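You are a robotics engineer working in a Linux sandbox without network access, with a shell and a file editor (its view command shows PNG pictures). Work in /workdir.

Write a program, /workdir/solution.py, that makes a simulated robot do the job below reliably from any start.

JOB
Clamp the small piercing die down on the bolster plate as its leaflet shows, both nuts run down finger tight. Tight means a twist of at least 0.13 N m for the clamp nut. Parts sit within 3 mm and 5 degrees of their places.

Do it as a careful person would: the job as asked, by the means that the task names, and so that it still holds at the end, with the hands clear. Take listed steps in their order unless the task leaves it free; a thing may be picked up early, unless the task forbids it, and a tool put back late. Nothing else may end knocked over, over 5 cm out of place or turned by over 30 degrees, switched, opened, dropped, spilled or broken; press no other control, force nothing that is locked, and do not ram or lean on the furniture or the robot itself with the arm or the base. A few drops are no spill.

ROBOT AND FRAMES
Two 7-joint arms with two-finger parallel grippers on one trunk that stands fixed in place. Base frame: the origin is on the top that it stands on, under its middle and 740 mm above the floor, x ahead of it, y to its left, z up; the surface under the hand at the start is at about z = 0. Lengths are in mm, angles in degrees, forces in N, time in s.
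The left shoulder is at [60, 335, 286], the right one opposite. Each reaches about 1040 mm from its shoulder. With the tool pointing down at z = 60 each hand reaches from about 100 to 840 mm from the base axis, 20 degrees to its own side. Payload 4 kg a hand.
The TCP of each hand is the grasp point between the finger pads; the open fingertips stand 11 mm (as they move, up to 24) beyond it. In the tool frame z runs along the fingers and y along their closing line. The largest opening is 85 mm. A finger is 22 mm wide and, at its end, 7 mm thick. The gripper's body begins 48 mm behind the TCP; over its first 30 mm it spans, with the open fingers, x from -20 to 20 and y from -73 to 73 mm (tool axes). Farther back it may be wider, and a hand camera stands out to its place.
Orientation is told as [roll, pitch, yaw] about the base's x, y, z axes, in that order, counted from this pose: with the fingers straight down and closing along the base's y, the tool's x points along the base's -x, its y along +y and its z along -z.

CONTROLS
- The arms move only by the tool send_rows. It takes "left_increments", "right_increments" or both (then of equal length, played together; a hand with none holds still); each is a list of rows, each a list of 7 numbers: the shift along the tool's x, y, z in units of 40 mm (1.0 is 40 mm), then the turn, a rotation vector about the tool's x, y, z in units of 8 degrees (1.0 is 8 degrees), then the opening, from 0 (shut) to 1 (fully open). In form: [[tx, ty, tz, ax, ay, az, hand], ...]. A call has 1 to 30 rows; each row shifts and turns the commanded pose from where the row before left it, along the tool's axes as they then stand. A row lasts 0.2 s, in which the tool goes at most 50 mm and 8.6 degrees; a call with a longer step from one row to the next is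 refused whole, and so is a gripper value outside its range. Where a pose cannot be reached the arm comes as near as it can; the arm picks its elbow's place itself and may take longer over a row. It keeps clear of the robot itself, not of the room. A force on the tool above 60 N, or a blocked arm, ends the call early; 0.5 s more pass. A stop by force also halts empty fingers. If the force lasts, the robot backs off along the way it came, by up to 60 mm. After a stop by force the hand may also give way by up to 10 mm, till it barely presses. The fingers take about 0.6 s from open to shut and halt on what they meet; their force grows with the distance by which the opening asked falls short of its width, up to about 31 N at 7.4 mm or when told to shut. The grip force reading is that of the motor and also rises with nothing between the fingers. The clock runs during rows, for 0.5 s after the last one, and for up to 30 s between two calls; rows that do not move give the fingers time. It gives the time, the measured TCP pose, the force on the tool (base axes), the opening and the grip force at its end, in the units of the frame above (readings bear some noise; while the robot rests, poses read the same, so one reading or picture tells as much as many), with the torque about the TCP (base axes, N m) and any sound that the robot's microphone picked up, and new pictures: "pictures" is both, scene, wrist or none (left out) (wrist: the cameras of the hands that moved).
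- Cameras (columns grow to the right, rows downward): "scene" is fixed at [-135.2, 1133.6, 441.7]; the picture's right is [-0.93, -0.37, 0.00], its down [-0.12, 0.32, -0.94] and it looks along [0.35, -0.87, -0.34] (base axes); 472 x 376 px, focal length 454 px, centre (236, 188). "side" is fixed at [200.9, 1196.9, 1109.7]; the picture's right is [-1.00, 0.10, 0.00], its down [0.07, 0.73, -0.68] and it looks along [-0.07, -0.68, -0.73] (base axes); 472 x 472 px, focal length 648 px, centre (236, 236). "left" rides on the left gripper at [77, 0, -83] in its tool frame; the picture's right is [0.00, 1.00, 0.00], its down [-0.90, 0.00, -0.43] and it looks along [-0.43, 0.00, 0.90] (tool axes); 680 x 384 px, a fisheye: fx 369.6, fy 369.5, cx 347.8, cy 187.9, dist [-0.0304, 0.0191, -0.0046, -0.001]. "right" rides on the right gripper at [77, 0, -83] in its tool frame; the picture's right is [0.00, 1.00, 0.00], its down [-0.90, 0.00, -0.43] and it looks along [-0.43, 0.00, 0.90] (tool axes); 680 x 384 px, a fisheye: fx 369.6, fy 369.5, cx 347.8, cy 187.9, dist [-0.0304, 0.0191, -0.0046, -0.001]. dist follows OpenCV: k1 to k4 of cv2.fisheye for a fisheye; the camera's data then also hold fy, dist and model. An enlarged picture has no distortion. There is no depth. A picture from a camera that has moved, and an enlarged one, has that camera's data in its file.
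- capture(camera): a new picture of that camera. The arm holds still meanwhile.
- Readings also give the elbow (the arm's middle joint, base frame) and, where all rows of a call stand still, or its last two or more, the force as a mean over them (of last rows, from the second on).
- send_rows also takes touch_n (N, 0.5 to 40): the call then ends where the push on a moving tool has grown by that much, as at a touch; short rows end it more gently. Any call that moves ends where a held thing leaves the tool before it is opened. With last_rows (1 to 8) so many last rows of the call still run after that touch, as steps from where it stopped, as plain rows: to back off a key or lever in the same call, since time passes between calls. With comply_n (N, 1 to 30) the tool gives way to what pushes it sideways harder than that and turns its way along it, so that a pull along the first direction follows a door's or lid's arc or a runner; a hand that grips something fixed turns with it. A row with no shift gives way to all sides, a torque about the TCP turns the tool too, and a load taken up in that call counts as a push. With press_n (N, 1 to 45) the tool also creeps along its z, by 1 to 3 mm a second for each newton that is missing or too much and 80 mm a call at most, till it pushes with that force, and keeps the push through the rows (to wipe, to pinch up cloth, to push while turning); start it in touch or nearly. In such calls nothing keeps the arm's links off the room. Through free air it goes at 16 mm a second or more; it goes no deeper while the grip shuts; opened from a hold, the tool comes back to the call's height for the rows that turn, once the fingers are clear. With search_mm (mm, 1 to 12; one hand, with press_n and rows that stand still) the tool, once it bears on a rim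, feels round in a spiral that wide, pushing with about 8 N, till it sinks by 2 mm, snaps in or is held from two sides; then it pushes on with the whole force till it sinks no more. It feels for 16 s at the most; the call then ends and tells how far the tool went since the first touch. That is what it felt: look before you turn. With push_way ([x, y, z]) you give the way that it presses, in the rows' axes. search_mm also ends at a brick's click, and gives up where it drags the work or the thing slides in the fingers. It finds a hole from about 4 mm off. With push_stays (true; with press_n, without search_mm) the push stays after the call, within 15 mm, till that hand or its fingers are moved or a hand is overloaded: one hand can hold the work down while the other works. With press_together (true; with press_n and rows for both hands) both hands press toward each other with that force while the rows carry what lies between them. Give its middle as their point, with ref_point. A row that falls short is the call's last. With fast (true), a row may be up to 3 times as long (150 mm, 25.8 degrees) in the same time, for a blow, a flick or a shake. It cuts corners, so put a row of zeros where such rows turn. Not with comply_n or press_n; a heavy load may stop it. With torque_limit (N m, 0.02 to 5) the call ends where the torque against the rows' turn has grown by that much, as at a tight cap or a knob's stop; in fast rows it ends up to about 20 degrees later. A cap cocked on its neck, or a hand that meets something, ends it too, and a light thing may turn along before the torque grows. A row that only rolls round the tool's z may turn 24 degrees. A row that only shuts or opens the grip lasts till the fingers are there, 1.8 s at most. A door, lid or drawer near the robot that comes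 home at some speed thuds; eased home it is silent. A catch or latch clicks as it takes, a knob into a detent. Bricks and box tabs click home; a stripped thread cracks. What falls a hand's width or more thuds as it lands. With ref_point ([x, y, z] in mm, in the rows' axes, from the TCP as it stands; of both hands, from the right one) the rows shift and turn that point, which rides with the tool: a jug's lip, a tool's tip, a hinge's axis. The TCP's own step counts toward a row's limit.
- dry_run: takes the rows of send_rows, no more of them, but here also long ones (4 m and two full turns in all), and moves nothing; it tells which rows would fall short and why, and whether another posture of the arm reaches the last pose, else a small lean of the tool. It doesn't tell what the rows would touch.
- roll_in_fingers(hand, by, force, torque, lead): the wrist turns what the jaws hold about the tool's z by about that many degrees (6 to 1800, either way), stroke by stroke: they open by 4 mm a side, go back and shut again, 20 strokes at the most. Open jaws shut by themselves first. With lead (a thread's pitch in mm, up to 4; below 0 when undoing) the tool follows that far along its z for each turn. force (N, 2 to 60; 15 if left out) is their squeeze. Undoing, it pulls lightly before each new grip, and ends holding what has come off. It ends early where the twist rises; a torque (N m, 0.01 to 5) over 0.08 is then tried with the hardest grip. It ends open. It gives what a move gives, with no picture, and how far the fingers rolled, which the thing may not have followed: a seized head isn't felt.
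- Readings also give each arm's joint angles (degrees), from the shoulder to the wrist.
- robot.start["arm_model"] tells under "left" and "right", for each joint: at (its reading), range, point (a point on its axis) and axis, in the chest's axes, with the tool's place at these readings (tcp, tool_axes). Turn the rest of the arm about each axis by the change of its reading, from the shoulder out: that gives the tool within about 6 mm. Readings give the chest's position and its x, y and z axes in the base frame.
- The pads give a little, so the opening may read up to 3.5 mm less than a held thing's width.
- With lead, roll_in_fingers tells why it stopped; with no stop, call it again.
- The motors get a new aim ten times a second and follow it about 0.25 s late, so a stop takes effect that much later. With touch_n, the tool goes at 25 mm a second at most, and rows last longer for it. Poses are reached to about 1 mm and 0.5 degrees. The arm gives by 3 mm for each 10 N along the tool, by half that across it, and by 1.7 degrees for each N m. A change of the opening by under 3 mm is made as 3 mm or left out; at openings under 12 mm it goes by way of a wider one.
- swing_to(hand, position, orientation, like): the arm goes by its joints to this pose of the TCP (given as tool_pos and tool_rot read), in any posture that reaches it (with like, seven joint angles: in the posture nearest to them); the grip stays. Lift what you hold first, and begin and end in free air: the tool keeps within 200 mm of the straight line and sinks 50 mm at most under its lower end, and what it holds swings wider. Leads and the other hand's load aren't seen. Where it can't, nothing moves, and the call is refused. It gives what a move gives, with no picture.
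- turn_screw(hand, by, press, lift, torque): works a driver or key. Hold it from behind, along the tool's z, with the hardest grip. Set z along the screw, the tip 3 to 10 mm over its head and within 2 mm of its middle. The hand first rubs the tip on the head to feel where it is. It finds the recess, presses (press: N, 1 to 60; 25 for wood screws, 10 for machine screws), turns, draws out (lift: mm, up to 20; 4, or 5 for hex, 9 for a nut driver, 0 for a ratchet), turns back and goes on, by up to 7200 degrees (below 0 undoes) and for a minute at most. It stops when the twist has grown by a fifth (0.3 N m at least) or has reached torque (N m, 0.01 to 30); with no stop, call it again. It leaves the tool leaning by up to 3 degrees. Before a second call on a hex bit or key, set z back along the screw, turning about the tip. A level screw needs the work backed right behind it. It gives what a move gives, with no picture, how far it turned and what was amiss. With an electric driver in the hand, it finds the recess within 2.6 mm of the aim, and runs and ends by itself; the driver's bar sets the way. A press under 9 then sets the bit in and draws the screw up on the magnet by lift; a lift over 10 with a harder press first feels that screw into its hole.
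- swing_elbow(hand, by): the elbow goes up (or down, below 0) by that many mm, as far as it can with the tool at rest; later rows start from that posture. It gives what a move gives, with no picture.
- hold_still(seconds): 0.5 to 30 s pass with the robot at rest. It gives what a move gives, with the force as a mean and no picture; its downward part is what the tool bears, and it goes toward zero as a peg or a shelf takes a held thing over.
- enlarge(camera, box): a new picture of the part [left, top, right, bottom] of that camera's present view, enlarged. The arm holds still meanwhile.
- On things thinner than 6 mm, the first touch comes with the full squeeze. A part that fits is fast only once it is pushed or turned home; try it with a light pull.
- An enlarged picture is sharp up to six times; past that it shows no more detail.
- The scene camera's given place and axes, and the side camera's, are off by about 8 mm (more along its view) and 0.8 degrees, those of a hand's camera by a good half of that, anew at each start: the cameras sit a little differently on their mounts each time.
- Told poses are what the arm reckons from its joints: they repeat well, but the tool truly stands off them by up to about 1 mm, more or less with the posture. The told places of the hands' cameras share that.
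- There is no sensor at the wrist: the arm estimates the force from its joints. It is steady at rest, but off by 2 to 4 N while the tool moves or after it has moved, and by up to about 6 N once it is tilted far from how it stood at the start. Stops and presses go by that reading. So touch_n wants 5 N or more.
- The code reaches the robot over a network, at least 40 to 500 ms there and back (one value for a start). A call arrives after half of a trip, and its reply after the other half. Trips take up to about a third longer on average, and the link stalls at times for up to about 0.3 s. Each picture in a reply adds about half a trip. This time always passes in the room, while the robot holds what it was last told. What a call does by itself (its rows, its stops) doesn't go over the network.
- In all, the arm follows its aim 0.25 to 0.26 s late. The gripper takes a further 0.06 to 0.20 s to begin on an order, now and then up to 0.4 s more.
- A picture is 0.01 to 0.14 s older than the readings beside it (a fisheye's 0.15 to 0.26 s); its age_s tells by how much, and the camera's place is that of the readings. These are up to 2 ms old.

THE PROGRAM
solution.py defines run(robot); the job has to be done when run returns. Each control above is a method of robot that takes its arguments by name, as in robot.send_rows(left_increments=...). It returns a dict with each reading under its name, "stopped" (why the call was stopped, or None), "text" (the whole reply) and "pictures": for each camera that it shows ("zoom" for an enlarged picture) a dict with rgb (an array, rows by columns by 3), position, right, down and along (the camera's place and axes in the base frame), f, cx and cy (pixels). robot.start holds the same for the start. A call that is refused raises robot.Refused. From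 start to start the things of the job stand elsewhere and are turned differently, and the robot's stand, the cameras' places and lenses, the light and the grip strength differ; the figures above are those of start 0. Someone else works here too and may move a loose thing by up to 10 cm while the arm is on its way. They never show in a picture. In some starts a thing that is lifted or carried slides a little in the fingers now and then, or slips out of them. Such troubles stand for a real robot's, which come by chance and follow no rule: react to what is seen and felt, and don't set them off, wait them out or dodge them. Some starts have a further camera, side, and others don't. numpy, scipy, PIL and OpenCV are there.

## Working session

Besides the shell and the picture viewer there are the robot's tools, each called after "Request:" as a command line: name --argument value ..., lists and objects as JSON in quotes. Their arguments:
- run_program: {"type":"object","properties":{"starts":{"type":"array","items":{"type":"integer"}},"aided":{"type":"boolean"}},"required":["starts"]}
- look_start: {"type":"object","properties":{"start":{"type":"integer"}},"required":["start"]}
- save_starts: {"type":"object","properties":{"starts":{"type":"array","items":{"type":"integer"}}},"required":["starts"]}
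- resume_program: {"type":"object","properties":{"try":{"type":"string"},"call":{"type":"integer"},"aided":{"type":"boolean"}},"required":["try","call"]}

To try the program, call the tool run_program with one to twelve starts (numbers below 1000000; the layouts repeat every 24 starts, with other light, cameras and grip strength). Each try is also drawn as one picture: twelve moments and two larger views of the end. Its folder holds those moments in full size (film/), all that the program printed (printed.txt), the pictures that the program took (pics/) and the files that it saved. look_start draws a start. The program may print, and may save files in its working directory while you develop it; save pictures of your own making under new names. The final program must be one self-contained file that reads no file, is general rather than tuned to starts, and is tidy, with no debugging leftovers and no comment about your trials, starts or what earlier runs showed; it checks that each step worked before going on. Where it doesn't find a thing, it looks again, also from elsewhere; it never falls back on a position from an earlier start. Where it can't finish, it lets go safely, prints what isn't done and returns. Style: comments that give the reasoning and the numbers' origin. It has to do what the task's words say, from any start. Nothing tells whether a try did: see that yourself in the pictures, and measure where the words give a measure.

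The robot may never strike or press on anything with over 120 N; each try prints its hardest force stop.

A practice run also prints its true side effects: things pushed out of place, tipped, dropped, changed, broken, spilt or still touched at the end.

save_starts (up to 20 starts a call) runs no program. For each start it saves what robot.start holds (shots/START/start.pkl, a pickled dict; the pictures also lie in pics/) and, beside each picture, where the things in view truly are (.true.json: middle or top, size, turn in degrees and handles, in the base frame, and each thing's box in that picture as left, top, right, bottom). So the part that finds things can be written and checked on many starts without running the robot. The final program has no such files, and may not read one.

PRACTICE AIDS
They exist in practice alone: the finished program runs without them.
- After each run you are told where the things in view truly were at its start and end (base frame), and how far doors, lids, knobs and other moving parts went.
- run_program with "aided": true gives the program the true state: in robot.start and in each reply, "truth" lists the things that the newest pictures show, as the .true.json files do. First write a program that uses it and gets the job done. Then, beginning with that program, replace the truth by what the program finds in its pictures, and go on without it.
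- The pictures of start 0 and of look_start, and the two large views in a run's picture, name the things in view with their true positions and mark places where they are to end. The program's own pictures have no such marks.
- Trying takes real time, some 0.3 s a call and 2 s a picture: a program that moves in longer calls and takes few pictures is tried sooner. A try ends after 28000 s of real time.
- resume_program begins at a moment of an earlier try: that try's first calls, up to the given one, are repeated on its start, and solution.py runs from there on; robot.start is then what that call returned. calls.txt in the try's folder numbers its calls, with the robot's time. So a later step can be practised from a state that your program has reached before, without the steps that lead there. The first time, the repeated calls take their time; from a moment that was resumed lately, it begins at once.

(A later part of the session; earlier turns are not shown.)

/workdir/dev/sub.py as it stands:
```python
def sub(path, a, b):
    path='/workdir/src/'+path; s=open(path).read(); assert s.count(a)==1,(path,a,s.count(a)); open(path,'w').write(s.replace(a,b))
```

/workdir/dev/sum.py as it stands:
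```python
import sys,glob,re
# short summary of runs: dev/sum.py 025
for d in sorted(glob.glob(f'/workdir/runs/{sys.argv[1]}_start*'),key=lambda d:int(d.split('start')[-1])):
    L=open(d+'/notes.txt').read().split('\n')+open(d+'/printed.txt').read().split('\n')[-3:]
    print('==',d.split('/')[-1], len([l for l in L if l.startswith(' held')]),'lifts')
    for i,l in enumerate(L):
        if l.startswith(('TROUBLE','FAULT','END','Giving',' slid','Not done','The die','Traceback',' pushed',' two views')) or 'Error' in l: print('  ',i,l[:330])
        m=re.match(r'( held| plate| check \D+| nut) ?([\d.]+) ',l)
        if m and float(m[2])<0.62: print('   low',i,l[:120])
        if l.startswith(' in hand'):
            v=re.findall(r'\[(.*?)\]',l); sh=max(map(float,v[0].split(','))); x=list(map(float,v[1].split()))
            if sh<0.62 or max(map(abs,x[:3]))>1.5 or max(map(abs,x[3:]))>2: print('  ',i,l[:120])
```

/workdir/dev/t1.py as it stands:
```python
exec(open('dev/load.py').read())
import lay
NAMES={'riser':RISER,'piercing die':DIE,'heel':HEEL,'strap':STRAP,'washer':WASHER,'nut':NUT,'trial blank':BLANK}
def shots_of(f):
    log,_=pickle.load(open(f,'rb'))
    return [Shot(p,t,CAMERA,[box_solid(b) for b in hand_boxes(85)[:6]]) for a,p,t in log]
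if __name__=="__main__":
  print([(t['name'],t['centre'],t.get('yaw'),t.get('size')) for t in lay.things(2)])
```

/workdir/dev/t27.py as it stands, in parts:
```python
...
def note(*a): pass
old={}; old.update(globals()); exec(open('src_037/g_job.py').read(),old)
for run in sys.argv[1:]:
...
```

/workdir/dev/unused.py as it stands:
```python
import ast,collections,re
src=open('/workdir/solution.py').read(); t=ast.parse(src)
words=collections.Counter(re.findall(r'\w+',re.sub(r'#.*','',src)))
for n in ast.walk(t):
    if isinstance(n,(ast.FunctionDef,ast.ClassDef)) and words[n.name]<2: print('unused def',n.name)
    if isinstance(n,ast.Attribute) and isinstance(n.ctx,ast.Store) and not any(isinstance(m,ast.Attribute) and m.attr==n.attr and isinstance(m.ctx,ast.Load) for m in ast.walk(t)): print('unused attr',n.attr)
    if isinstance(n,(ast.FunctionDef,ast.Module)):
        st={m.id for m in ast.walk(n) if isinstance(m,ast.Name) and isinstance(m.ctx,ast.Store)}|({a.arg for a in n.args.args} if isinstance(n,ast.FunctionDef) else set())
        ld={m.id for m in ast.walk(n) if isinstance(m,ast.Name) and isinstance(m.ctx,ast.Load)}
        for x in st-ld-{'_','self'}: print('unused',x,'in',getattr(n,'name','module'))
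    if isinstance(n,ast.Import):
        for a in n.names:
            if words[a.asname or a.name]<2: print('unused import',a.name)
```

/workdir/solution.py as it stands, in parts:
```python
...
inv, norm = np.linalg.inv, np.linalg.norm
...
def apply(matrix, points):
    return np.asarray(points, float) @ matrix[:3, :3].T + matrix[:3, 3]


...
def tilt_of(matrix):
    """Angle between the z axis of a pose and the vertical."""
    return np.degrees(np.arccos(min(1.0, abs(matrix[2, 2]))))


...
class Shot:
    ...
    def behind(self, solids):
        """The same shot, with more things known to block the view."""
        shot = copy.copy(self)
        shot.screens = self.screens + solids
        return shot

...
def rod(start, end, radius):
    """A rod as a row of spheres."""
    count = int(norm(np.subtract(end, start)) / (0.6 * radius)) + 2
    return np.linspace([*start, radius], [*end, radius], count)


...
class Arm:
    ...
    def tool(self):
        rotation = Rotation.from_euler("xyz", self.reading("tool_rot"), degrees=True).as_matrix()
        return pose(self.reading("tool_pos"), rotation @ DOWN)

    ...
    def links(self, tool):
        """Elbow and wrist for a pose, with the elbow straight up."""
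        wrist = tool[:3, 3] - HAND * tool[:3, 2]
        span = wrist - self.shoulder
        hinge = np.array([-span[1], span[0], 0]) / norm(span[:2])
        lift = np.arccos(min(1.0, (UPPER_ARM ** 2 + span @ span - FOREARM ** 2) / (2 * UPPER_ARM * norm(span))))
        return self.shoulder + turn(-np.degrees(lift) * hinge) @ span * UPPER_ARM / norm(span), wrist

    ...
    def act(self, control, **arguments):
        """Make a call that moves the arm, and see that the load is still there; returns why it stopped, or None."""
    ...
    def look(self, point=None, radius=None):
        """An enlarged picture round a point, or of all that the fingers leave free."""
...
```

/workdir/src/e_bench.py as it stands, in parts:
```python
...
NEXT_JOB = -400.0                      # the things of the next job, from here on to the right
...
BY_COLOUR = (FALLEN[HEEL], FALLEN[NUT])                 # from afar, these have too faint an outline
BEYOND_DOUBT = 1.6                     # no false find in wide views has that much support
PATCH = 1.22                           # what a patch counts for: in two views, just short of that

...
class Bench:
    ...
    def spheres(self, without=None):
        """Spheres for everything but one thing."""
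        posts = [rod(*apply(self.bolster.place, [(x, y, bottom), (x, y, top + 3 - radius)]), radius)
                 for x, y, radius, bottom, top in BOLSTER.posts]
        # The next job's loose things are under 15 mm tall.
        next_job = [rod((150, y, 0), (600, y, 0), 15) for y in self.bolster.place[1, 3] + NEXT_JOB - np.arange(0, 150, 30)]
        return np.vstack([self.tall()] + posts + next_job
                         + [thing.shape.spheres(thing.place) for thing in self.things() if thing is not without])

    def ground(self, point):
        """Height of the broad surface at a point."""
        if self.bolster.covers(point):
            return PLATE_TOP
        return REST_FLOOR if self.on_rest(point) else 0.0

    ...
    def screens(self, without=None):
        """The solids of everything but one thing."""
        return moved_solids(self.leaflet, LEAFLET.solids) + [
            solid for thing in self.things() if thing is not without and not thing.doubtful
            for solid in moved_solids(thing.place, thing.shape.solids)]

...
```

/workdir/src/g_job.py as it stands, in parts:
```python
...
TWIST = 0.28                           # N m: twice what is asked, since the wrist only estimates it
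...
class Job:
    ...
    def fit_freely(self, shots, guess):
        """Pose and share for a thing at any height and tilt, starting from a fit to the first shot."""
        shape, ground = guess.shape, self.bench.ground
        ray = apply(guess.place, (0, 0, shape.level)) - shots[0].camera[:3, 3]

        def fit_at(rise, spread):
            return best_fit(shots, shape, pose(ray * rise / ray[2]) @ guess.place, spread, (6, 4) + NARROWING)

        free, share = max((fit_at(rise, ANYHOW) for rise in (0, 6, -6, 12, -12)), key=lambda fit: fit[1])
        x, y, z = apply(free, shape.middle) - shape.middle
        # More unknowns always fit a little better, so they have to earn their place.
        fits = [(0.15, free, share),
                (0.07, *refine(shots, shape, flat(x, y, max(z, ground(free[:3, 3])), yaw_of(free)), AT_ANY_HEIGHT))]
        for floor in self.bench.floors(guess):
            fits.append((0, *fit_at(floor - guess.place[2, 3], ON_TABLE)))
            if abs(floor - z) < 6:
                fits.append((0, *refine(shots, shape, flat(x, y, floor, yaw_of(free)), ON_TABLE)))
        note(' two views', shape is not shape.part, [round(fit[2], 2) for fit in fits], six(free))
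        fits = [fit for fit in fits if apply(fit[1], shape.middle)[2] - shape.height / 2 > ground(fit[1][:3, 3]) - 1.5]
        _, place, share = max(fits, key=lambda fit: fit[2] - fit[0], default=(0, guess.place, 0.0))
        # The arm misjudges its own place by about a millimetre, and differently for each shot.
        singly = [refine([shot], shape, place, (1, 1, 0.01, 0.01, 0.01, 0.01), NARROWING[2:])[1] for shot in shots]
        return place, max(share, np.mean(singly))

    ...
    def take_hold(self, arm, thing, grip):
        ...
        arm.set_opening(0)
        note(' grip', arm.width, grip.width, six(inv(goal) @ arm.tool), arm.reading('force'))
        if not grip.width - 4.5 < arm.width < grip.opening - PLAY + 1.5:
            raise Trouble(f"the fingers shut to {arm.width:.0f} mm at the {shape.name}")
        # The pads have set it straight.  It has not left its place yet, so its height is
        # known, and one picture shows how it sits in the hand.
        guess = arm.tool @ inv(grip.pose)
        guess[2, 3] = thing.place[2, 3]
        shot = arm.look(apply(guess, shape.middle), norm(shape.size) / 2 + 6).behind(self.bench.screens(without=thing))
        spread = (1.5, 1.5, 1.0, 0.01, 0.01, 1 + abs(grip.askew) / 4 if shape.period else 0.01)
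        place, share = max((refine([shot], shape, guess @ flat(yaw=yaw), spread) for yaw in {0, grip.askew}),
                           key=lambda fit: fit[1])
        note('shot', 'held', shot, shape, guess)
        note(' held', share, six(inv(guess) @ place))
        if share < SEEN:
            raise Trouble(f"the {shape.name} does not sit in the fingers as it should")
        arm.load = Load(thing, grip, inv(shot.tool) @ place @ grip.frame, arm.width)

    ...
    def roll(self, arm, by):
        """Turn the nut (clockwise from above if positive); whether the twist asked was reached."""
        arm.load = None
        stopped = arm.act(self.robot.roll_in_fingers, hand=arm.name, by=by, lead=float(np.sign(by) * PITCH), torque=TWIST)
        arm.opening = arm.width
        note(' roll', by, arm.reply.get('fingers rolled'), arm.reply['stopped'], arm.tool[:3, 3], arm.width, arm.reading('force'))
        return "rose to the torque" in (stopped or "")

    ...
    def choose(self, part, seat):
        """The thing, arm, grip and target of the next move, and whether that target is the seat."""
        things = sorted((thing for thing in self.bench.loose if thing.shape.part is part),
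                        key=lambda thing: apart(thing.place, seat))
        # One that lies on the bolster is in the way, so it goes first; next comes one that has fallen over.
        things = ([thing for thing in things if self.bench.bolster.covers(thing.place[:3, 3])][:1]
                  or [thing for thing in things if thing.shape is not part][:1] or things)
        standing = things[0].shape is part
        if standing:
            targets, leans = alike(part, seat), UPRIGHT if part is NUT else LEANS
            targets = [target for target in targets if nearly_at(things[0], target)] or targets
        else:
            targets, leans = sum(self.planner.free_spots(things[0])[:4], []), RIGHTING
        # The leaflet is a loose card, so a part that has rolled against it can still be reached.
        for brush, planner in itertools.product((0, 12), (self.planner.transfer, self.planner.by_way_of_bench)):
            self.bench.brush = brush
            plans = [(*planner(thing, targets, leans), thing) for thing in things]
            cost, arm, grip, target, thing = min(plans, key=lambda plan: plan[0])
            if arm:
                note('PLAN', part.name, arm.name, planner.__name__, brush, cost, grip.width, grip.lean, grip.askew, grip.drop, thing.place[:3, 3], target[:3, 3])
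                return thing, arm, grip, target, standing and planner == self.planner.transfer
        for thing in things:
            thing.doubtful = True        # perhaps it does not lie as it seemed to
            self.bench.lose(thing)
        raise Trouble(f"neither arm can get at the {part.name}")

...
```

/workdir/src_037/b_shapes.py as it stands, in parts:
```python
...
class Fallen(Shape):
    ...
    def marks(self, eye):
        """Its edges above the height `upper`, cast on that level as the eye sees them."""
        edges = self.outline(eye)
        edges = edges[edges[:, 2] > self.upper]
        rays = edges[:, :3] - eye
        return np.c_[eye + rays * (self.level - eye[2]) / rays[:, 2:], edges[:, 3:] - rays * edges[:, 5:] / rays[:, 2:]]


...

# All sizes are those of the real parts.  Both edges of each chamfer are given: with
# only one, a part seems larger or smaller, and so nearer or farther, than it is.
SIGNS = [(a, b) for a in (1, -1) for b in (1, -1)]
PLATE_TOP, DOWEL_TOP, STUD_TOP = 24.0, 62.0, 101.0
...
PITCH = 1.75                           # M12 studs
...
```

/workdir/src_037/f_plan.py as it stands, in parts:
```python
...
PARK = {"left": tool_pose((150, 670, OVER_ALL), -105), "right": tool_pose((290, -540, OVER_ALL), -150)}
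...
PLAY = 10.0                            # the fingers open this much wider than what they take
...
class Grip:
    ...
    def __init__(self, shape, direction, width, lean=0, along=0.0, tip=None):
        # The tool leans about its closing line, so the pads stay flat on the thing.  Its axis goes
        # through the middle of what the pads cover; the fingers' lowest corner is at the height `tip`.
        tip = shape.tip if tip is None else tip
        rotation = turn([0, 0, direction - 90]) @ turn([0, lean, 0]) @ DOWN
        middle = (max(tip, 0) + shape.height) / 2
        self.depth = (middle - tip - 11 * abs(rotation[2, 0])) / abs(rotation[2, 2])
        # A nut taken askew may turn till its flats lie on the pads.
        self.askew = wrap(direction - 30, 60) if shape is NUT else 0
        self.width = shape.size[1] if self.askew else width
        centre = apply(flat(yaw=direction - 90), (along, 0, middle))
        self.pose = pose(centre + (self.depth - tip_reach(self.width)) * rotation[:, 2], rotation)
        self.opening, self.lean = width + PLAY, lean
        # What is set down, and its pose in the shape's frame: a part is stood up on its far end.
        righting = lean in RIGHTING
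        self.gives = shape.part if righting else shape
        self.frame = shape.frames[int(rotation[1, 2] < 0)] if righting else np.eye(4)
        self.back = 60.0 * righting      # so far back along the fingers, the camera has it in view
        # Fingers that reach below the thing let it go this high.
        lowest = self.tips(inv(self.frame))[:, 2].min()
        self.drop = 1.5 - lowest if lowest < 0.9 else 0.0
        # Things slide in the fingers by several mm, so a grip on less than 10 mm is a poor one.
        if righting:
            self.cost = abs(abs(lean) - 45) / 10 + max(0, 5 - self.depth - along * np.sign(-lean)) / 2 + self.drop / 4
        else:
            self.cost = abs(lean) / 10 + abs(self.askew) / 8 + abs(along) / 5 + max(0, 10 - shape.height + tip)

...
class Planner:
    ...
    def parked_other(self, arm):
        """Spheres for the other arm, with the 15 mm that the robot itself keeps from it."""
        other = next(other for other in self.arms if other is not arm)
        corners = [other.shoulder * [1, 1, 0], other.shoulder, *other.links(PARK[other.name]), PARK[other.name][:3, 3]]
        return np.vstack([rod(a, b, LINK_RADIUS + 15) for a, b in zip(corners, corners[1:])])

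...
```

```bash
cd /workdir && python3 - <<'EOF'
exec(open('dev/sub.py').read())
sub('b_shapes.py','''        return np.c_[eye + rays * (self.level - eye[2]) / rays[:, 2:], edges[:, 3:] - rays * edges[:, 5:] / rays[:, 2:]]
''','''        rays /= rays[:, 2:]
        return np.c_[eye + rays * (self.level - eye[2]), edges[:, 3:] - rays * edges[:, 5:]]
''')
sub('b_shapes.py','''# All sizes are those of the real parts.  Both edges of each chamfer are given: with
# only one, a part seems larger or smaller, and so nearer or farther, than it is.
''','''# The sizes are the parts' own, measured in close pictures from several sides.  Both edges of each
# chamfer are given: with only one, a part seems larger or smaller, and so nearer or farther, than it is.
''')
sub('e_bench.py','''        next_job = [rod((150, y, 0), (600, y, 0), 15) for y in self.bolster.place[1, 3] + NEXT_JOB - np.arange(0, 150, 30)]
''','''        border = self.bolster.place[1, 3] + NEXT_JOB
        next_job = [rod((150, y, 0), (600, y, 0), 15) for y in border - np.arange(0, 150, 30)]
''')
sub('e_bench.py','''BEYOND_DOUBT = 1.6                     # no false find in wide views has that much support
''','''BEYOND_DOUBT = 1.6                     # support: a clear outline in two views, which no shadow or print gives
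''')
sub('f_plan.py','''        corners = [other.shoulder * [1, 1, 0], other.shoulder, *other.links(PARK[other.name]), PARK[other.name][:3, 3]]
''','''        tool = PARK[other.name]
        corners = [other.shoulder * [1, 1, 0], other.shoulder, *other.links(tool), tool[:3, 3]]
''')
sub('f_plan.py','self.opening, self.lean = width + PLAY, lean','self.opening = width + PLAY')
sub('g_job.py','grip.width, grip.lean, grip.askew','grip.width, tilt_of(grip.pose), grip.askew')
sub('g_job.py','''        fits = [fit for fit in fits if apply(fit[1], shape.middle)[2] - shape.height / 2 > ground(fit[1][:3, 3]) - 1.5]
        _, place, share = max(fits, key=lambda fit: fit[2] - fit[0], default=(0, guess.place, 0.0))
''','''        fits = [(handicap, place, share) for handicap, place, share in fits
                if apply(place, shape.middle)[2] - shape.height / 2 > ground(place[:3, 3]) - 1.5]
        _, place, share = max(fits, key=lambda fit: fit[2] - fit[0], default=(0, guess.place, 0.0))
''')
sub('g_job.py','''        shot = arm.look(apply(guess, shape.middle), norm(shape.size) / 2 + 6).behind(self.bench.screens(without=thing))
''','''        shot = arm.look(apply(guess, shape.middle), norm(shape.size) / 2 + 6)
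        shot = shot.behind(self.bench.screens(without=thing))
''')
sub('g_job.py','''        stopped = arm.act(self.robot.roll_in_fingers, hand=arm.name, by=by, lead=float(np.sign(by) * PITCH), torque=TWIST)
''','''        lead = PITCH if by > 0 else -PITCH
        stopped = arm.act(self.robot.roll_in_fingers, hand=arm.name, by=by, lead=lead, torque=TWIST)
''')
sub('g_job.py','''            cost, arm, grip, target, thing = min(plans, key=lambda plan: plan[0])''','''            _, arm, grip, target, thing = min(plans, key=lambda plan: plan[0])''')
sub('g_job.py',"planner.__name__, brush, cost, grip.width","planner.__name__, brush, _, grip.width")
EOF
dev/build.sh final; awk 'length>118 {print FILENAME": "FNR": "length": "$0}' solution.py; python3 dev/unused.py; dev/build.sh; python3 -c "import ast;ast.parse(open('solution.py').read())"; timeout 300 python3 dev/t5.py 3 2>&1 | tail -3 | cut -c1-200
```

```text
unused eye in marks
    out.append(f"{shape.name.split()[-1][:3] if 'block' not in shape.name else shape.name[:3]}{arm.name[0].upper()}"+(f"/{grip.lean}" if grip.lean else '')+(f"a{grip.askew:.0f}" if grip.askew else '')
                                                                                                                                         ^^^^^^^^^
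AttributeError: 'Grip' object has no attribute 'lean'
```

```bash
cd /workdir && sed -i 's/(f"\/{grip.lean}" if grip.lean else/(f"\/{tilt_of(grip.pose):.0f}" if tilt_of(grip.pose)>1 else/' dev/t5.py && timeout 300 python3 dev/t5.py 3 2>&1 | tail -3 | cut -c1-200
```

```text
3 risL risL/10 dieR heeL heeR strR strR wasR(1.8)D wasRD nutL nutL 6s
```

Request:
run_program --starts '[96,97,98,99,100,101,103,110,112,113,114,115]' --aided true

```text
start 96: the program ran to its end; ended at 1495 s after 698 calls; force stops 0; side effects: none; picture: runs/039_start96/film.png
truly, at the start (base frame, mm): piercing die middle [87.0, 561.0, 15.0], turned -152.0 degrees; riser block middle [189.0, 314.0, 13.0], turned 8.0 degrees; heel block middle [359.0, 481.0, 19.0], turned -98.0 degrees; hairpin strap middle [145.0, 46.0, 6.0], turned 27.0 degrees; clamp washer middle [321.0, -31.0, 15.0], turned -85.0 degrees; riser block middle [253.0, 499.0, 13.0], turned 97.0 degrees; heel block middle [389.0, 327.0, 19.0], turned 101.0 degrees; hairpin strap middle [456.0, -64.0, 6.0], turned -84.0 degrees; clamp washer middle [325.0, -85.0, 15.0], turned -85.0 degrees; clamp nut middle [414.0, 34.0, 9.0], turned -34.0 degrees; clamp nut middle [184.0, 220.0, 9.0], turned -13.0 degrees; washer rest middle [323.0, -58.0, 6.0], turned -85.0 degrees; clamping leaflet middle [554.0, 252.0, 133.0], turned -87.0 degrees; light switch rocker middle [684.0, 500.0, 503.0], turned to 7.0 degrees (shut -7.0, open 7.0); trial blank middle [281.0, -255.0, 40.0], turned -90.0 degrees; blank stand middle [296.0, -255.0, 20.0], turned -90.0 degrees
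truly, at the end (base frame, mm): piercing die middle [296.0, 220.0, 65.0], turned 90.0 degrees; riser block middle [296.0, 257.0, 37.0], turned 90.0 degrees; heel block middle [295.0, 360.0, 43.0], turned -158.0 degrees; hairpin strap middle [297.0, 119.0, 68.0], turned -89.0 degrees; clamp washer middle [297.0, 137.0, 77.0], turned 1.0 degrees; riser block middle [296.0, 184.0, 37.0], turned -90.0 degrees; heel block middle [296.0, 80.0, 43.0], turned -109.0 degrees; hairpin strap middle [297.0, 322.0, 68.0], turned 90.0 degrees; clamp washer middle [296.0, 302.0, 77.0], turned -53.0 degrees; clamp nut middle [296.0, 302.0, 89.0], turned -165.0 degrees; clamp nut middle [296.0, 138.0, 89.0], turned 47.0 degrees; die leaflet middle [580.0, -530.0, 133.0], turned -90.0 degrees; die insert middle [176.0, -745.0, 7.0], turned 90.0 degrees; trial blank middle [281.0, -255.0, 40.0], turned -90.0 degrees; die insert middle [176.0, -315.0, 7.0], turned -90.0 degrees; stripper bar middle [311.0, -790.0, 5.0], turned 0.0 degrees
truly, parts that move: light switch rocker turns from -7 (shut) to 7 (open) degrees: 7 at the start, 7 to 7 on the way, 7 at the end
Trying again: the fingers shut to 0 mm at the heel block.
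The die is clamped: all parts are at their places and both nuts are tight.

start 97: the program ran to its end; ended at 1360 s after 669 calls; force stops 0; side effects: none; picture: runs/039_start97/film.png
truly, at the start (base frame, mm): piercing die middle [301.0, 481.0, 15.0], turned -155.0 degrees; riser block middle [561.0, 433.0, 13.0], turned -116.0 degrees; heel block middle [200.0, 210.0, 19.0], turned -97.0 degrees; hairpin strap middle [170.0, 113.0, 6.0], turned -47.0 degrees; clamp washer middle [305.0, -56.0, 15.0], turned -97.0 degrees; riser block middle [170.0, 373.0, 13.0], turned 5.0 degrees; heel block middle [424.0, 525.0, 19.0], turned 154.0 degrees; hairpin strap middle [395.0, -132.0, 6.0], turned -45.0 degrees; clamp washer middle [298.0, -109.0, 15.0], turned -97.0 degrees; clamp nut middle [250.0, -209.0, 9.0], turned -128.0 degrees; clamp nut middle [175.0, 5.0, 9.0], turned 171.0 degrees; washer rest middle [302.0, -82.0, 6.0], turned -97.0 degrees; clamping leaflet middle [630.0, 140.0, 133.0], turned -91.0 degrees; trial blank middle [331.0, -305.0, 40.0], turned -90.0 degrees; blank stand middle [346.0, -305.0, 20.0], turned -90.0 degrees
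truly, at the end (base frame, mm): piercing die middle [346.0, 170.0, 65.0], turned -90.0 degrees; riser block middle [346.0, 206.0, 37.0], turned 90.0 degrees; heel block middle [346.0, 30.0, 43.0], turned -128.0 degrees; hairpin strap middle [346.0, 68.0, 68.0], turned -90.0 degrees; clamp washer middle [347.0, 89.0, 77.0], turned 0.0 degrees; riser block middle [346.0, 134.0, 37.0], turned -90.0 degrees; heel block middle [346.0, 311.0, 43.0], turned -25.0 degrees; hairpin strap middle [346.0, 273.0, 68.0], turned 90.0 degrees; clamp washer middle [346.0, 252.0, 77.0], turned -9.0 degrees; clamp nut middle [346.0, 88.0, 89.0], turned -73.0 degrees; clamp nut middle [346.0, 252.0, 89.0], turned -15.0 degrees; die insert middle [226.0, -365.0, 7.0], turned -90.0 degrees; trial blank middle [331.0, -305.0, 40.0], turned -90.0 degrees; blank stand middle [346.0, -305.0, 20.0], turned -90.0 degrees; die insert middle [226.0, -285.0, 7.0], turned 90.0 degrees; die insert middle [226.0, -795.0, 7.0], turned 90.0 degrees
The die is clamped: all parts are at their places and both nuts are tight.

start 98: the program ran to its end; ended at 1707 s after 809 calls; force stops 0; side effects: none; picture: runs/039_start98/film.png
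truly, at the start (base frame, mm): piercing die middle [232.0, 516.0, 15.0], turned 102.0 degrees; riser block middle [394.0, 168.0, 13.0], turned -80.0 degrees; heel block middle [44.0, 210.0, 19.0], turned -19.0 degrees; hairpin strap middle [118.0, -51.0, 6.0], turned 99.0 degrees; clamp washer middle [330.0, -52.0, 15.0], turned -117.0 degrees; riser block middle [142.0, 171.0, 13.0], turned -85.0 degrees; heel block middle [583.0, 489.0, 19.0], turned 1.0 degrees; hairpin strap middle [476.0, -129.0, 6.0], turned 170.0 degrees; clamp washer middle [305.0, -100.0, 15.0], turned -117.0 degrees; clamp nut middle [169.0, 78.0, 9.0], turned -69.0 degrees; clamp nut middle [217.0, 198.0, 9.0], turned 132.0 degrees; clamping leaflet middle [562.0, 170.0, 133.0], turned -89.0 degrees; washer rest middle [317.0, -76.0, 6.0], turned -117.0 degrees; light switch rocker middle [685.0, 450.0, 503.0], turned to 7.0 degrees (shut -7.0, open 7.0)
truly, at the end (base frame, mm): piercing die middle [296.0, 170.0, 65.0], turned -90.0 degrees; riser block middle [296.0, 134.0, 37.0], turned 90.0 degrees; heel block middle [297.0, 30.0, 43.0], turned 71.0 degrees; hairpin strap middle [296.0, 68.0, 68.0], turned -90.0 degrees; clamp washer middle [296.0, 252.0, 77.0], turned -176.0 degrees; riser block middle [296.0, 206.0, 37.0], turned -90.0 degrees; heel block middle [295.0, 311.0, 43.0], turned 18.0 degrees; hairpin strap middle [297.0, 273.0, 68.0], turned 90.0 degrees; clamp washer middle [296.0, 88.0, 77.0], turned -31.0 degrees; clamp nut middle [296.0, 252.0, 89.0], turned 106.0 degrees; clamp nut middle [296.0, 88.0, 89.0], turned -101.0 degrees; trial blank middle [281.0, -305.0, 40.0], turned -90.0 degrees; die leaflet middle [580.0, -580.0, 133.0], turned -90.0 degrees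; blank stand middle [296.0, -305.0, 20.0], turned -90.0 degrees; die insert middle [176.0, -365.0, 7.0], turned -90.0 degrees; stripper bar middle [394.0, -320.0, 5.0], turned 0.0 degrees
truly, parts that move: light switch rocker turns from -7 (shut) to 7 (open) degrees: 7 at the start, 7 to 7 on the way, 7 at the end
Trying again: the piercing die has slipped out of the fingers.
Trying again: the piercing die has slipped out of the fingers.
Trying again: the heel block has slipped out of the fingers.
The die is clamped: all parts are at their places and both nuts are tight.

start 99: the program ran to its end; ended at 1243 s after 623 calls; force stops 0; side effects: none; picture: runs/039_start99/film.png
truly, at the start (base frame, mm): piercing die middle [121.0, 133.0, 15.0], turned 0.0 degrees; riser block middle [387.0, 438.0, 13.0], turned -154.0 degrees; heel block middle [190.0, 211.0, 19.0], turned 152.0 degrees; hairpin strap middle [187.0, 0.0, 6.0], turned 90.0 degrees; clamp washer middle [394.0, -41.0, 15.0], turned -95.0 degrees; riser block middle [242.0, 515.0, 13.0], turned 29.0 degrees; heel block middle [317.0, 587.0, 19.0], turned 147.0 degrees; hairpin strap middle [546.0, -54.0, 6.0], turned 120.0 degrees; clamp washer middle [390.0, -95.0, 15.0], turned -95.0 degrees; clamp nut middle [492.0, 44.0, 9.0], turned -82.0 degrees; clamp nut middle [223.0, -184.0, 9.0], turned -147.0 degrees; clamping leaflet middle [556.0, 304.0, 133.0], turned -85.0 degrees; washer rest middle [392.0, -68.0, 6.0], turned -95.0 degrees; trial blank middle [331.0, -305.0, 40.0], turned -90.0 degrees; blank stand middle [346.0, -305.0, 20.0], turned -90.0 degrees; side gauge middle [509.0, -290.0, 4.0], turned 0.0 degrees
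truly, at the end (base frame, mm): piercing die middle [346.0, 171.0, 65.0], turned -90.0 degrees; riser block middle [346.0, 206.0, 37.0], turned 90.0 degrees; heel block middle [347.0, 30.0, 43.0], turned 122.0 degrees; hairpin strap middle [346.0, 273.0, 68.0], turned 90.0 degrees; clamp washer middle [346.0, 88.0, 77.0], turned -4.0 degrees; riser block middle [346.0, 134.0, 37.0], turned 90.0 degrees; heel block middle [347.0, 310.0, 43.0], turned -34.0 degrees; hairpin strap middle [347.0, 69.0, 68.0], turned -90.0 degrees; clamp washer middle [346.0, 252.0, 77.0], turned -7.0 degrees; clamp nut middle [346.0, 88.0, 89.0], turned -15.0 degrees; clamp nut middle [346.0, 252.0, 89.0], turned -79.0 degrees; die insert middle [226.0, -365.0, 7.0], turned -90.0 degrees; trial blank middle [331.0, -305.0, 40.0], turned -90.0 degrees; blank stand middle [346.0, -305.0, 20.0], turned -90.0 degrees; die insert middle [226.0, -285.0, 7.0], turned 90.0 degrees; die insert middle [226.0, -795.0, 7.0], turned 90.0 degrees
The die is clamped: all parts are at their places and both nuts are tight.

start 100: the program ran to its end; ended at 1378 s after 710 calls; force stops 0; side effects: none; picture: runs/039_start100/film.png
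truly, at the start (base frame, mm): piercing die middle [247.0, 548.0, 15.0], turned 19.0 degrees; riser block middle [191.0, 331.0, 13.0], turned -127.0 degrees; heel block middle [358.0, 442.0, 19.0], turned -20.0 degrees; hairpin strap middle [237.0, 120.0, 6.0], turned -68.0 degrees; clamp washer middle [315.0, -55.0, 15.0], turned -57.0 degrees; riser block middle [613.0, 490.0, 13.0], turned -83.0 degrees; heel block middle [432.0, 500.0, 19.0], turned -127.0 degrees; hairpin strap middle [429.0, -102.0, 6.0], turned 104.0 degrees; clamp washer middle [345.0, -100.0, 15.0], turned -57.0 degrees; clamp nut middle [260.0, 23.0, 9.0], turned -9.0 degrees; clamp nut middle [190.0, 214.0, 9.0], turned -123.0 degrees; washer rest middle [330.0, -78.0, 6.0], turned -57.0 degrees; clamping leaflet middle [565.0, 238.0, 133.0], turned -91.0 degrees; trial blank middle [331.0, -255.0, 40.0], turned -90.0 degrees; blank stand middle [346.0, -255.0, 20.0], turned -90.0 degrees; side gauge middle [509.0, -240.0, 4.0], turned 0.0 degrees
truly, at the end (base frame, mm): piercing die middle [347.0, 219.0, 65.0], turned 90.0 degrees; riser block middle [346.0, 256.0, 37.0], turned -90.0 degrees; heel block middle [347.0, 360.0, 43.0], turned 156.0 degrees; hairpin strap middle [346.0, 118.0, 68.0], turned -90.0 degrees; clamp washer middle [346.0, 137.0, 77.0], turned 30.0 degrees; riser block middle [346.0, 184.0, 37.0], turned -90.0 degrees; heel block middle [346.0, 79.0, 43.0], turned 23.0 degrees; hairpin strap middle [347.0, 321.0, 68.0], turned 90.0 degrees; clamp washer middle [347.0, 302.0, 77.0], turned 43.0 degrees; clamp nut middle [346.0, 302.0, 89.0], turned 50.0 degrees; clamp nut middle [346.0, 138.0, 89.0], turned 45.0 degrees; die insert middle [226.0, -745.0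, 7.0], turned 90.0 degrees; die insert middle [226.0, -315.0, 7.0], turned -90.0 degrees; trial blank middle [331.0, -255.0, 40.0], turned -90.0 degrees; stripper bar middle [361.0, -790.0, 5.0], turned 0.0 degrees; die leaflet middle [630.0, -530.0, 133.0], turned -90.0 degrees
Trying again: the hairpin strap has slipped out of the fingers.
The die is clamped: all parts are at their places and both nuts are tight.

start 101: the program ran to its end; ended at 1179 s after 593 calls; force stops 0; side effects: none; picture: runs/039_start101/film.png
truly, at the start (base frame, mm): piercing die middle [239.0, 543.0, 15.0], turned -173.0 degrees; riser block middle [446.0, 352.0, 13.0], turned -42.0 degrees; heel block middle [441.0, 497.0, 19.0], turned 72.0 degrees; hairpin strap middle [185.0, -112.0, 6.0], turned -107.0 degrees; clamp washer middle [358.0, -6.0, 15.0], turned -94.0 degrees; riser block middle [185.0, 394.0, 13.0], turned -164.0 degrees; heel block middle [609.0, 498.0, 19.0], turned 163.0 degrees; hairpin strap middle [196.0, 23.0, 6.0], turned -27.0 degrees; clamp washer middle [354.0, -59.0, 15.0], turned -94.0 degrees; clamp nut middle [452.0, 256.0, 9.0], turned -67.0 degrees; clamp nut middle [167.0, 234.0, 9.0], turned -171.0 degrees; clamping leaflet middle [612.0, 101.0, 133.0], turned -94.0 degrees; washer rest middle [356.0, -33.0, 6.0], turned -94.0 degrees; side gauge middle [509.0, -240.0, 4.0], turned 0.0 degrees; trial blank middle [331.0, -255.0, 40.0], turned -90.0 degrees; blank stand middle [346.0, -255.0, 20.0], turned -90.0 degrees
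truly, at the end (base frame, mm): piercing die middle [346.0, 220.0, 65.0], turned -90.0 degrees; riser block middle [346.0, 257.0, 37.0], turned 90.0 degrees; heel block middle [346.0, 360.0, 43.0], turned -109.0 degrees; hairpin strap middle [347.0, 119.0, 68.0], turned -90.0 degrees; clamp washer middle [346.0, 302.0, 77.0], turned -5.0 degrees; riser block middle [346.0, 184.0, 37.0], turned 90.0 degrees; heel block middle [346.0, 80.0, 43.0], turned -47.0 degrees; hairpin strap middle [346.0, 323.0, 68.0], turned 90.0 degrees; clamp washer middle [347.0, 138.0, 77.0], turned 0.0 degrees; clamp nut middle [346.0, 302.0, 89.0], turned -15.0 degrees; clamp nut middle [346.0, 138.0, 89.0], turned -133.0 degrees; die insert middle [226.0, -745.0, 7.0], turned 90.0 degrees; die insert middle [226.0, -315.0, 7.0], turned -90.0 degrees; trial blank middle [331.0, -255.0, 40.0], turned -90.0 degrees; stripper bar middle [361.0, -790.0, 5.0], turned 0.0 degrees; die leaflet middle [630.0, -530.0, 133.0], turned -90.0 degrees
The die is clamped: all parts are at their places and both nuts are tight.

start 103: the program ran to its end; ended at 1238 s after 612 calls; force stops 0; side effects: none; picture: runs/039_start103/film.png
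truly, at the start (base frame, mm): piercing die middle [215.0, 454.0, 15.0], turned -20.0 degrees; riser block middle [188.0, 348.0, 13.0], turned -21.0 degrees; heel block middle [422.0, 606.0, 19.0], turned 96.0 degrees; hairpin strap middle [171.0, -9.0, 6.0], turned -147.0 degrees; clamp washer middle [303.0, 4.0, 15.0], turned -82.0 degrees; riser block middle [425.0, 455.0, 13.0], turned 93.0 degrees; heel block middle [358.0, 575.0, 19.0], turned 105.0 degrees; hairpin strap middle [409.0, -67.0, 6.0], turned 2.0 degrees; clamp washer middle [310.0, -50.0, 15.0], turned -82.0 degrees; clamp nut middle [451.0, 153.0, 9.0], turned -129.0 degrees; clamp nut middle [322.0, -121.0, 9.0], turned 34.0 degrees; clamping leaflet middle [608.0, 254.0, 133.0], turned -84.0 degrees; washer rest middle [307.0, -23.0, 6.0], turned -82.0 degrees; light switch rocker middle [735.0, 500.0, 503.0], turned to 7.0 degrees (shut -7.0, open 7.0); side gauge middle [509.0, -240.0, 4.0], turned 0.0 degrees; trial blank middle [331.0, -255.0, 40.0], turned -90.0 degrees
truly, at the end (base frame, mm): piercing die middle [346.0, 220.0, 65.0], turned -90.0 degrees; riser block middle [346.0, 184.0, 37.0], turned 90.0 degrees; heel block middle [346.0, 79.0, 43.0], turned -113.0 degrees; hairpin strap middle [346.0, 322.0, 68.0], turned 90.0 degrees; clamp washer middle [346.0, 138.0, 77.0], turned 161.0 degrees; riser block middle [346.0, 256.0, 37.0], turned -90.0 degrees; heel block middle [347.0, 359.0, 43.0], turned -75.0 degrees; hairpin strap middle [347.0, 117.0, 68.0], turned -90.0 degrees; clamp washer middle [346.0, 302.0, 77.0], turned 11.0 degrees; clamp nut middle [346.0, 302.0, 89.0], turned -81.0 degrees; clamp nut middle [346.0, 138.0, 89.0], turned 116.0 degrees; die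 insert middle [226.0, -745.0, 7.0], turned 90.0 degrees; die insert middle [226.0, -315.0, 7.0], turned -90.0 degrees; trial blank middle [331.0, -255.0, 40.0], turned -90.0 degrees; stripper bar middle [361.0, -790.0, 5.0], turned 0.0 degrees; die leaflet middle [630.0, -530.0, 133.0], turned -90.0 degrees
truly, parts that move: light switch rocker turns from -7 (shut) to 7 (open) degrees: 7 at the start, 7 to 7 on the way, 7 at the end
The die is clamped: all parts are at their places and both nuts are tight.

start 110: the program ran to its end; ended at 1409 s after 671 calls; force stops 0; side effects: none; picture: runs/039_start110/film.png
truly, at the start (base frame, mm): piercing die middle [71.0, 200.0, 15.0], turned 138.0 degrees; riser block middle [286.0, 352.0, 13.0], turned 89.0 degrees; heel block middle [262.0, 445.0, 19.0], turned -104.0 degrees; hairpin strap middle [381.0, -18.0, 6.0], turned -1.0 degrees; clamp washer middle [282.0, -117.0, 15.0], turned -61.0 degrees; riser block middle [267.0, 601.0, 13.0], turned 127.0 degrees; heel block middle [160.0, 342.0, 19.0], turned 17.0 degrees; hairpin strap middle [374.0, -167.0, 6.0], turned 93.0 degrees; clamp washer middle [308.0, -164.0, 15.0], turned -61.0 degrees; clamp nut middle [178.0, -23.0, 9.0], turned -5.0 degrees; clamp nut middle [145.0, 69.0, 9.0], turned -87.0 degrees; clamping leaflet middle [550.0, 192.0, 133.0], turned -91.0 degrees; light switch rocker middle [684.0, 450.0, 503.0], turned to 7.0 degrees (shut -7.0, open 7.0); door lever middle [722.0, 862.0, 281.0], turned to -0.0 degrees (shut 0.0, open 40.0); washer rest middle [295.0, -140.0, 6.0], turned -61.0 degrees
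truly, at the end (base frame, mm): piercing die middle [295.0, 171.0, 65.0], turned -90.0 degrees; riser block middle [296.0, 134.0, 37.0], turned 90.0 degrees; heel block middle [296.0, 309.0, 43.0], turned -104.0 degrees; hairpin strap middle [296.0, 273.0, 68.0], turned 90.0 degrees; clamp washer middle [296.0, 253.0, 77.0], turned 28.0 degrees; riser block middle [296.0, 206.0, 37.0], turned -90.0 degrees; heel block middle [297.0, 30.0, 43.0], turned 136.0 degrees; hairpin strap middle [296.0, 69.0, 68.0], turned -90.0 degrees; clamp washer middle [295.0, 88.0, 77.0], turned 29.0 degrees; clamp nut middle [296.0, 88.0, 89.0], turned 165.0 degrees; clamp nut middle [296.0, 252.0, 89.0], turned 105.0 degrees; trial blank middle [281.0, -305.0, 40.0], turned -90.0 degrees; die leaflet middle [580.0, -580.0, 133.0], turned -90.0 degrees; blank stand middle [296.0, -305.0, 20.0], turned -90.0 degrees; die insert middle [176.0, -365.0, 7.0], turned -90.0 degrees; stripper bar middle [394.0, -320.0, 5.0], turned 0.0 degrees
truly, parts that move: light switch rocker turns from -7 (shut) to 7 (open) degrees: 7 at the start, 7 to 7 on the way, 7 at the end; door lever turns from 0 (shut) to 40 (open) degrees: -0 at the start, -0 to -0 on the way, -0 at the end
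The die is clamped: all parts are at their places and both nuts are tight.

start 112: the program ran to its end; ended at 1568 s after 644 calls; force stops 0; side effects: none; picture: runs/039_start112/film.png
truly, at the start (base frame, mm): piercing die middle [80.0, 210.0, 15.0], turned 140.0 degrees; riser block middle [336.0, 514.0, 13.0], turned -29.0 degrees; heel block middle [395.0, 105.0, 19.0], turned -125.0 degrees; hairpin strap middle [349.0, -113.0, 6.0], turned -79.0 degrees; clamp washer middle [243.0, -117.0, 15.0], turned -83.0 degrees; riser block middle [176.0, 393.0, 13.0], turned -158.0 degrees; heel block middle [319.0, 381.0, 19.0], turned 137.0 degrees; hairpin strap middle [152.0, 55.0, 6.0], turned -13.0 degrees; clamp washer middle [250.0, -170.0, 15.0], turned -83.0 degrees; clamp nut middle [212.0, 219.0, 9.0], turned 53.0 degrees; clamp nut middle [170.0, -90.0, 9.0], turned -138.0 degrees; light switch rocker middle [685.0, 450.0, 503.0], turned to 7.0 degrees (shut -7.0, open 7.0); clamping leaflet middle [570.0, 204.0, 133.0], turned -86.0 degrees; washer rest middle [247.0, -144.0, 6.0], turned -83.0 degrees; trial blank middle [281.0, -305.0, 40.0], turned -90.0 degrees; blank stand middle [296.0, -305.0, 20.0], turned -90.0 degrees
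truly, at the end (base frame, mm): piercing die middle [295.0, 170.0, 65.0], turned -90.0 degrees; riser block middle [296.0, 206.0, 37.0], turned -90.0 degrees; heel block middle [296.0, 310.0, 43.0], turned 145.0 degrees; hairpin strap middle [296.0, 69.0, 68.0], turned -90.0 degrees; clamp washer middle [295.0, 252.0, 77.0], turned -139.0 degrees; riser block middle [296.0, 134.0, 37.0], turned 90.0 degrees; heel block middle [296.0, 30.0, 43.0], turned -73.0 degrees; hairpin strap middle [296.0, 272.0, 68.0], turned 90.0 degrees; clamp washer middle [295.0, 88.0, 77.0], turned 101.0 degrees; clamp nut middle [296.0, 88.0, 89.0], turned 95.0 degrees; clamp nut middle [296.0, 252.0, 89.0], turned -75.0 degrees; trial blank middle [281.0, -305.0, 40.0], turned -90.0 degrees; die leaflet middle [580.0, -580.0, 133.0], turned -90.0 degrees; blank stand middle [296.0, -305.0, 20.0], turned -90.0 degrees; die insert middle [176.0, -365.0, 7.0], turned -90.0 degrees; stripper bar middle [394.0, -320.0, 5.0], turned 0.0 degrees
truly, parts that move: light switch rocker turns from -7 (shut) to 7 (open) degrees: 7 at the start, 7 to 7 on the way, 7 at the end
The die is clamped: all parts are at their places and both nuts are tight.

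start 113: the program ran to its end; ended at 1291 s after 631 calls; force stops 0; side effects: none; picture: runs/039_start113/film.png
truly, at the start (base frame, mm): piercing die middle [215.0, 280.0, 15.0], turned 106.0 degrees; riser block middle [282.0, 450.0, 13.0], turned -61.0 degrees; heel block middle [185.0, 395.0, 19.0], turned -34.0 degrees; hairpin strap middle [369.0, -32.0, 6.0], turned -83.0 degrees; clamp washer middle [218.0, 69.0, 15.0], turned -118.0 degrees; riser block middle [380.0, 568.0, 13.0], turned 8.0 degrees; heel block middle [533.0, 485.0, 19.0], turned -158.0 degrees; hairpin strap middle [451.0, 46.0, 6.0], turned -88.0 degrees; clamp washer middle [193.0, 21.0, 15.0], turned -118.0 degrees; clamp nut middle [442.0, 228.0, 9.0], turned -122.0 degrees; clamp nut middle [188.0, -105.0, 9.0], turned -7.0 degrees; clamping leaflet middle [595.0, 191.0, 133.0], turned -92.0 degrees; washer rest middle [205.0, 45.0, 6.0], turned -118.0 degrees; trial blank middle [331.0, -255.0, 40.0], turned -90.0 degrees; blank stand middle [346.0, -255.0, 20.0], turned -90.0 degrees; side gauge middle [509.0, -240.0, 4.0], turned 0.0 degrees
truly, at the end (base frame, mm): piercing die middle [346.0, 221.0, 65.0], turned 90.0 degrees; riser block middle [346.0, 184.0, 37.0], turned -90.0 degrees; heel block middle [346.0, 80.0, 43.0], turned -124.0 degrees; hairpin strap middle [346.0, 321.0, 68.0], turned 90.0 degrees; clamp washer middle [346.0, 137.0, 77.0], turned -30.0 degrees; riser block middle [346.0, 256.0, 37.0], turned 90.0 degrees; heel block middle [346.0, 360.0, 43.0], turned 22.0 degrees; hairpin strap middle [346.0, 117.0, 68.0], turned -90.0 degrees; clamp washer middle [347.0, 302.0, 77.0], turned -27.0 degrees; clamp nut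 middle [346.0, 302.0, 89.0], turned -70.0 degrees; clamp nut middle [346.0, 138.0, 89.0], turned 50.0 degrees; die insert middle [226.0, -745.0, 7.0], turned 90.0 degrees; die insert middle [226.0, -315.0, 7.0], turned -90.0 degrees; trial blank middle [331.0, -255.0, 40.0], turned -90.0 degrees; stripper bar middle [361.0, -790.0, 5.0], turned 0.0 degrees; die leaflet middle [630.0, -530.0, 133.0], turned -90.0 degrees
The die is clamped: all parts are at their places and both nuts are tight.

start 114: the program ran to its end; ended at 1357 s after 671 calls; force stops 0; side effects: none; picture: runs/039_start114/film.png
truly, at the start (base frame, mm): piercing die middle [131.0, 75.0, 15.0], turned -43.0 degrees; riser block middle [234.0, 461.0, 13.0], turned -5.0 degrees; heel block middle [394.0, 238.0, 19.0], turned 139.0 degrees; hairpin strap middle [562.0, -102.0, 6.0], turned -166.0 degrees; clamp washer middle [268.0, -62.0, 15.0], turned -109.0 degrees; riser block middle [437.0, 586.0, 13.0], turned 103.0 degrees; heel block middle [343.0, 434.0, 19.0], turned -46.0 degrees; hairpin strap middle [140.0, -109.0, 6.0], turned -124.0 degrees; clamp washer middle [250.0, -113.0, 15.0], turned -109.0 degrees; clamp nut middle [390.0, 103.0, 9.0], turned 37.0 degrees; clamp nut middle [224.0, 78.0, 9.0], turned 73.0 degrees; clamping leaflet middle [549.0, 222.0, 133.0], turned -91.0 degrees; light switch rocker middle [684.0, 450.0, 503.0], turned to 7.0 degrees (shut -7.0, open 7.0); washer rest middle [259.0, -88.0, 6.0], turned -109.0 degrees
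truly, at the end (base frame, mm): piercing die middle [296.0, 170.0, 65.0], turned -90.0 degrees; riser block middle [296.0, 134.0, 37.0], turned -90.0 degrees; heel block middle [296.0, 310.0, 43.0], turned 109.0 degrees; hairpin strap middle [296.0, 67.0, 68.0], turned -90.0 degrees; clamp washer middle [296.0, 87.0, 77.0], turned -15.0 degrees; riser block middle [296.0, 206.0, 37.0], turned -90.0 degrees; heel block middle [297.0, 29.0, 43.0], turned 105.0 degrees; hairpin strap middle [297.0, 271.0, 68.0], turned 90.0 degrees; clamp washer middle [295.0, 252.0, 77.0], turned -171.0 degrees; clamp nut middle [296.0, 252.0, 89.0], turned -46.0 degrees; clamp nut middle [296.0, 88.0, 89.0], turned -142.0 degrees; trial blank middle [281.0, -305.0, 40.0], turned -90.0 degrees; die leaflet middle [580.0, -580.0, 133.0], turned -90.0 degrees; blank stand middle [296.0, -305.0, 20.0], turned -90.0 degrees; die insert middle [176.0, -365.0, 7.0], turned -90.0 degrees; stripper bar middle [394.0, -320.0, 5.0], turned 0.0 degrees
truly, parts that move: light switch rocker turns from -7 (shut) to 7 (open) degrees: 7 at the start, 7 to 7 on the way, 7 at the end
The die is clamped: all parts are at their places and both nuts are tight.

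start 115: the program ran to its end; ended at 1760 s after 848 calls; force stops 0; side effects: none; picture: runs/039_start115/film.png
truly, at the start (base frame, mm): piercing die middle [179.0, 355.0, 15.0], turned 120.0 degrees; riser block middle [413.0, 536.0, 13.0], turned 72.0 degrees; heel block middle [247.0, 547.0, 19.0], turned -19.0 degrees; hairpin strap middle [165.0, 62.0, 6.0], turned -41.0 degrees; clamp washer middle [335.0, -2.0, 15.0], turned -57.0 degrees; riser block middle [93.0, 479.0, 13.0], turned -89.0 degrees; heel block middle [458.0, 259.0, 19.0], turned -81.0 degrees; hairpin strap middle [448.0, 3.0, 6.0], turned -88.0 degrees; clamp washer middle [365.0, -47.0, 15.0], turned -57.0 degrees; clamp nut middle [468.0, 211.0, 9.0], turned -91.0 degrees; clamp nut middle [527.0, -124.0, 9.0], turned -113.0 degrees; washer rest middle [350.0, -25.0, 6.0], turned -57.0 degrees; clamping leaflet middle [617.0, 160.0, 133.0], turned -87.0 degrees; trial blank middle [331.0, -255.0, 40.0], turned -90.0 degrees; blank stand middle [346.0, -255.0, 20.0], turned -90.0 degrees; die insert middle [226.0, -235.0, 7.0], turned 90.0 degrees
truly, at the end (base frame, mm): piercing die middle [346.0, 220.0, 65.0], turned 90.0 degrees; riser block middle [346.0, 256.0, 37.0], turned 90.0 degrees; heel block middle [347.0, 79.0, 43.0], turned 101.0 degrees; hairpin strap middle [345.0, 119.0, 68.0], turned -90.0 degrees; clamp washer middle [345.0, 138.0, 77.0], turned 32.0 degrees; riser block middle [346.0, 184.0, 37.0], turned -90.0 degrees; heel block middle [346.0, 361.0, 43.0], turned 99.0 degrees; hairpin strap middle [346.0, 322.0, 68.0], turned 90.0 degrees; clamp washer middle [346.0, 302.0, 77.0], turned 35.0 degrees; clamp nut middle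 [346.0, 302.0, 89.0], turned 105.0 degrees; clamp nut middle [346.0, 138.0, 89.0], turned -75.0 degrees; die insert middle [226.0, -745.0, 7.0], turned 90.0 degrees; die insert middle [226.0, -315.0, 7.0], turned -90.0 degrees; trial blank middle [331.0, -255.0, 40.0], turned -90.0 degrees; stripper bar middle [361.0, -790.0, 5.0], turned 0.0 degrees; die leaflet middle [630.0, -530.0, 133.0], turned -90.0 degrees
Trying again: the hairpin strap has slipped out of the fingers.
Trying again: the clamp nut has slipped out of the fingers.
The die is clamped: all parts are at their places and both nuts are tight.
```

```bash
cd /workdir && rm -rf src_039 && cp -r src src_039 && python3 dev/sum.py 039 | grep -v -e END -e 'The die is' -e 'in hand' -e 'two views' | cut -c1-230; ls runs/039_start98
```

```text
== 039_start96 11 lifts
   76 TROUBLE the fingers shut to 0 mm at the heel block 535.4 [389.3 326.9  34.3] None [{'centre': [295.0, 360.0, 43.0], 'yaw': -158.0, 'tilt': 0, 'foot_top_z': [24.0, 62.0]}, {'centre': [388.0, 408.0, 19.0], 'yaw': 101.0, 'tilt'
   low 90  plate 0.57 [-1.08  0.17  0.34] [ 0.03 -0.02 -0.11]
== 039_start97 12 lifts
== 039_start98 16 lifts
   49 TROUBLE the piercing die has slipped out of the fingers 351.8 [232.1 518.2 160.6] stopped in row 8 (left hand): the held thing left the tool; the commanded pose is now the measured one [{'centre': [239.0, 516.0, 15.0], 'yaw'
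   58 TROUBLE the piercing die has slipped out of the fingers 394.8 [246.3 468.7 163.1] stopped (left hand): the held thing left the tool; the commanded pose is now the measured one [{'centre': [247.0, 460.0, 15.0], 'yaw': 79.0, '
   80 TROUBLE the heel block has slipped out of the fingers 497.4 [582.7 491.3 123.2] stopped in row 6 (left hand): the held thing left the tool; the commanded pose is now the measured one [{'centre': [44.0, 210.0, 19.0], 'yaw': -
   low 221  plate 0.59 [0.46 0.12 0.38] [ 0.01 -0.01 -0.01]
== 039_start99 11 lifts
== 039_start100 12 lifts
   97 TROUBLE the hairpin strap has slipped out of the fingers 522.7 [237.1 118.9  95.9] stopped in row 5 (right hand): the held thing left the tool; the commanded pose is now the measured one [{'centre': [238.0, 119.0, 6.0], 'yaw
== 039_start101 11 lifts
== 039_start103 11 lifts
   low 76  plate 0.58 [-0.08  0.03  0.45] [ 0.02 -0.02  0.02]
== 039_start110 11 lifts
== 039_start112 11 lifts
== 039_start113 11 lifts
   low 84  held 0.53 [-0.06 -0.06  0.49  0.    0.   -0.18]
   low 96  held 0.51 [-0.4  -0.05  0.21  0.    0.    0.04]
== 039_start114 12 lifts
== 039_start115 15 lifts
   98 TROUBLE the hairpin strap has slipped out of the fingers 590.0 [165.6  60.8 148.2] stopped in row 8 (right hand): the held thing left the tool; the commanded pose is now the measured one [{'centre': [165.0, 63.0, 6.0], 'yaw'
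   158 TROUBLE the clamp nut has slipped out of the fingers 908.5 [466.5 211.5 102.6] stopped in row 5 (left hand): the held thing left the tool; the commanded pose is now the measured one [{'centre': [489.0, 194.0, 10.0], 'yaw': 
calls.txt
film
film.png
notes.txt
pics
printed.txt
shots.pkl
solution.py
```

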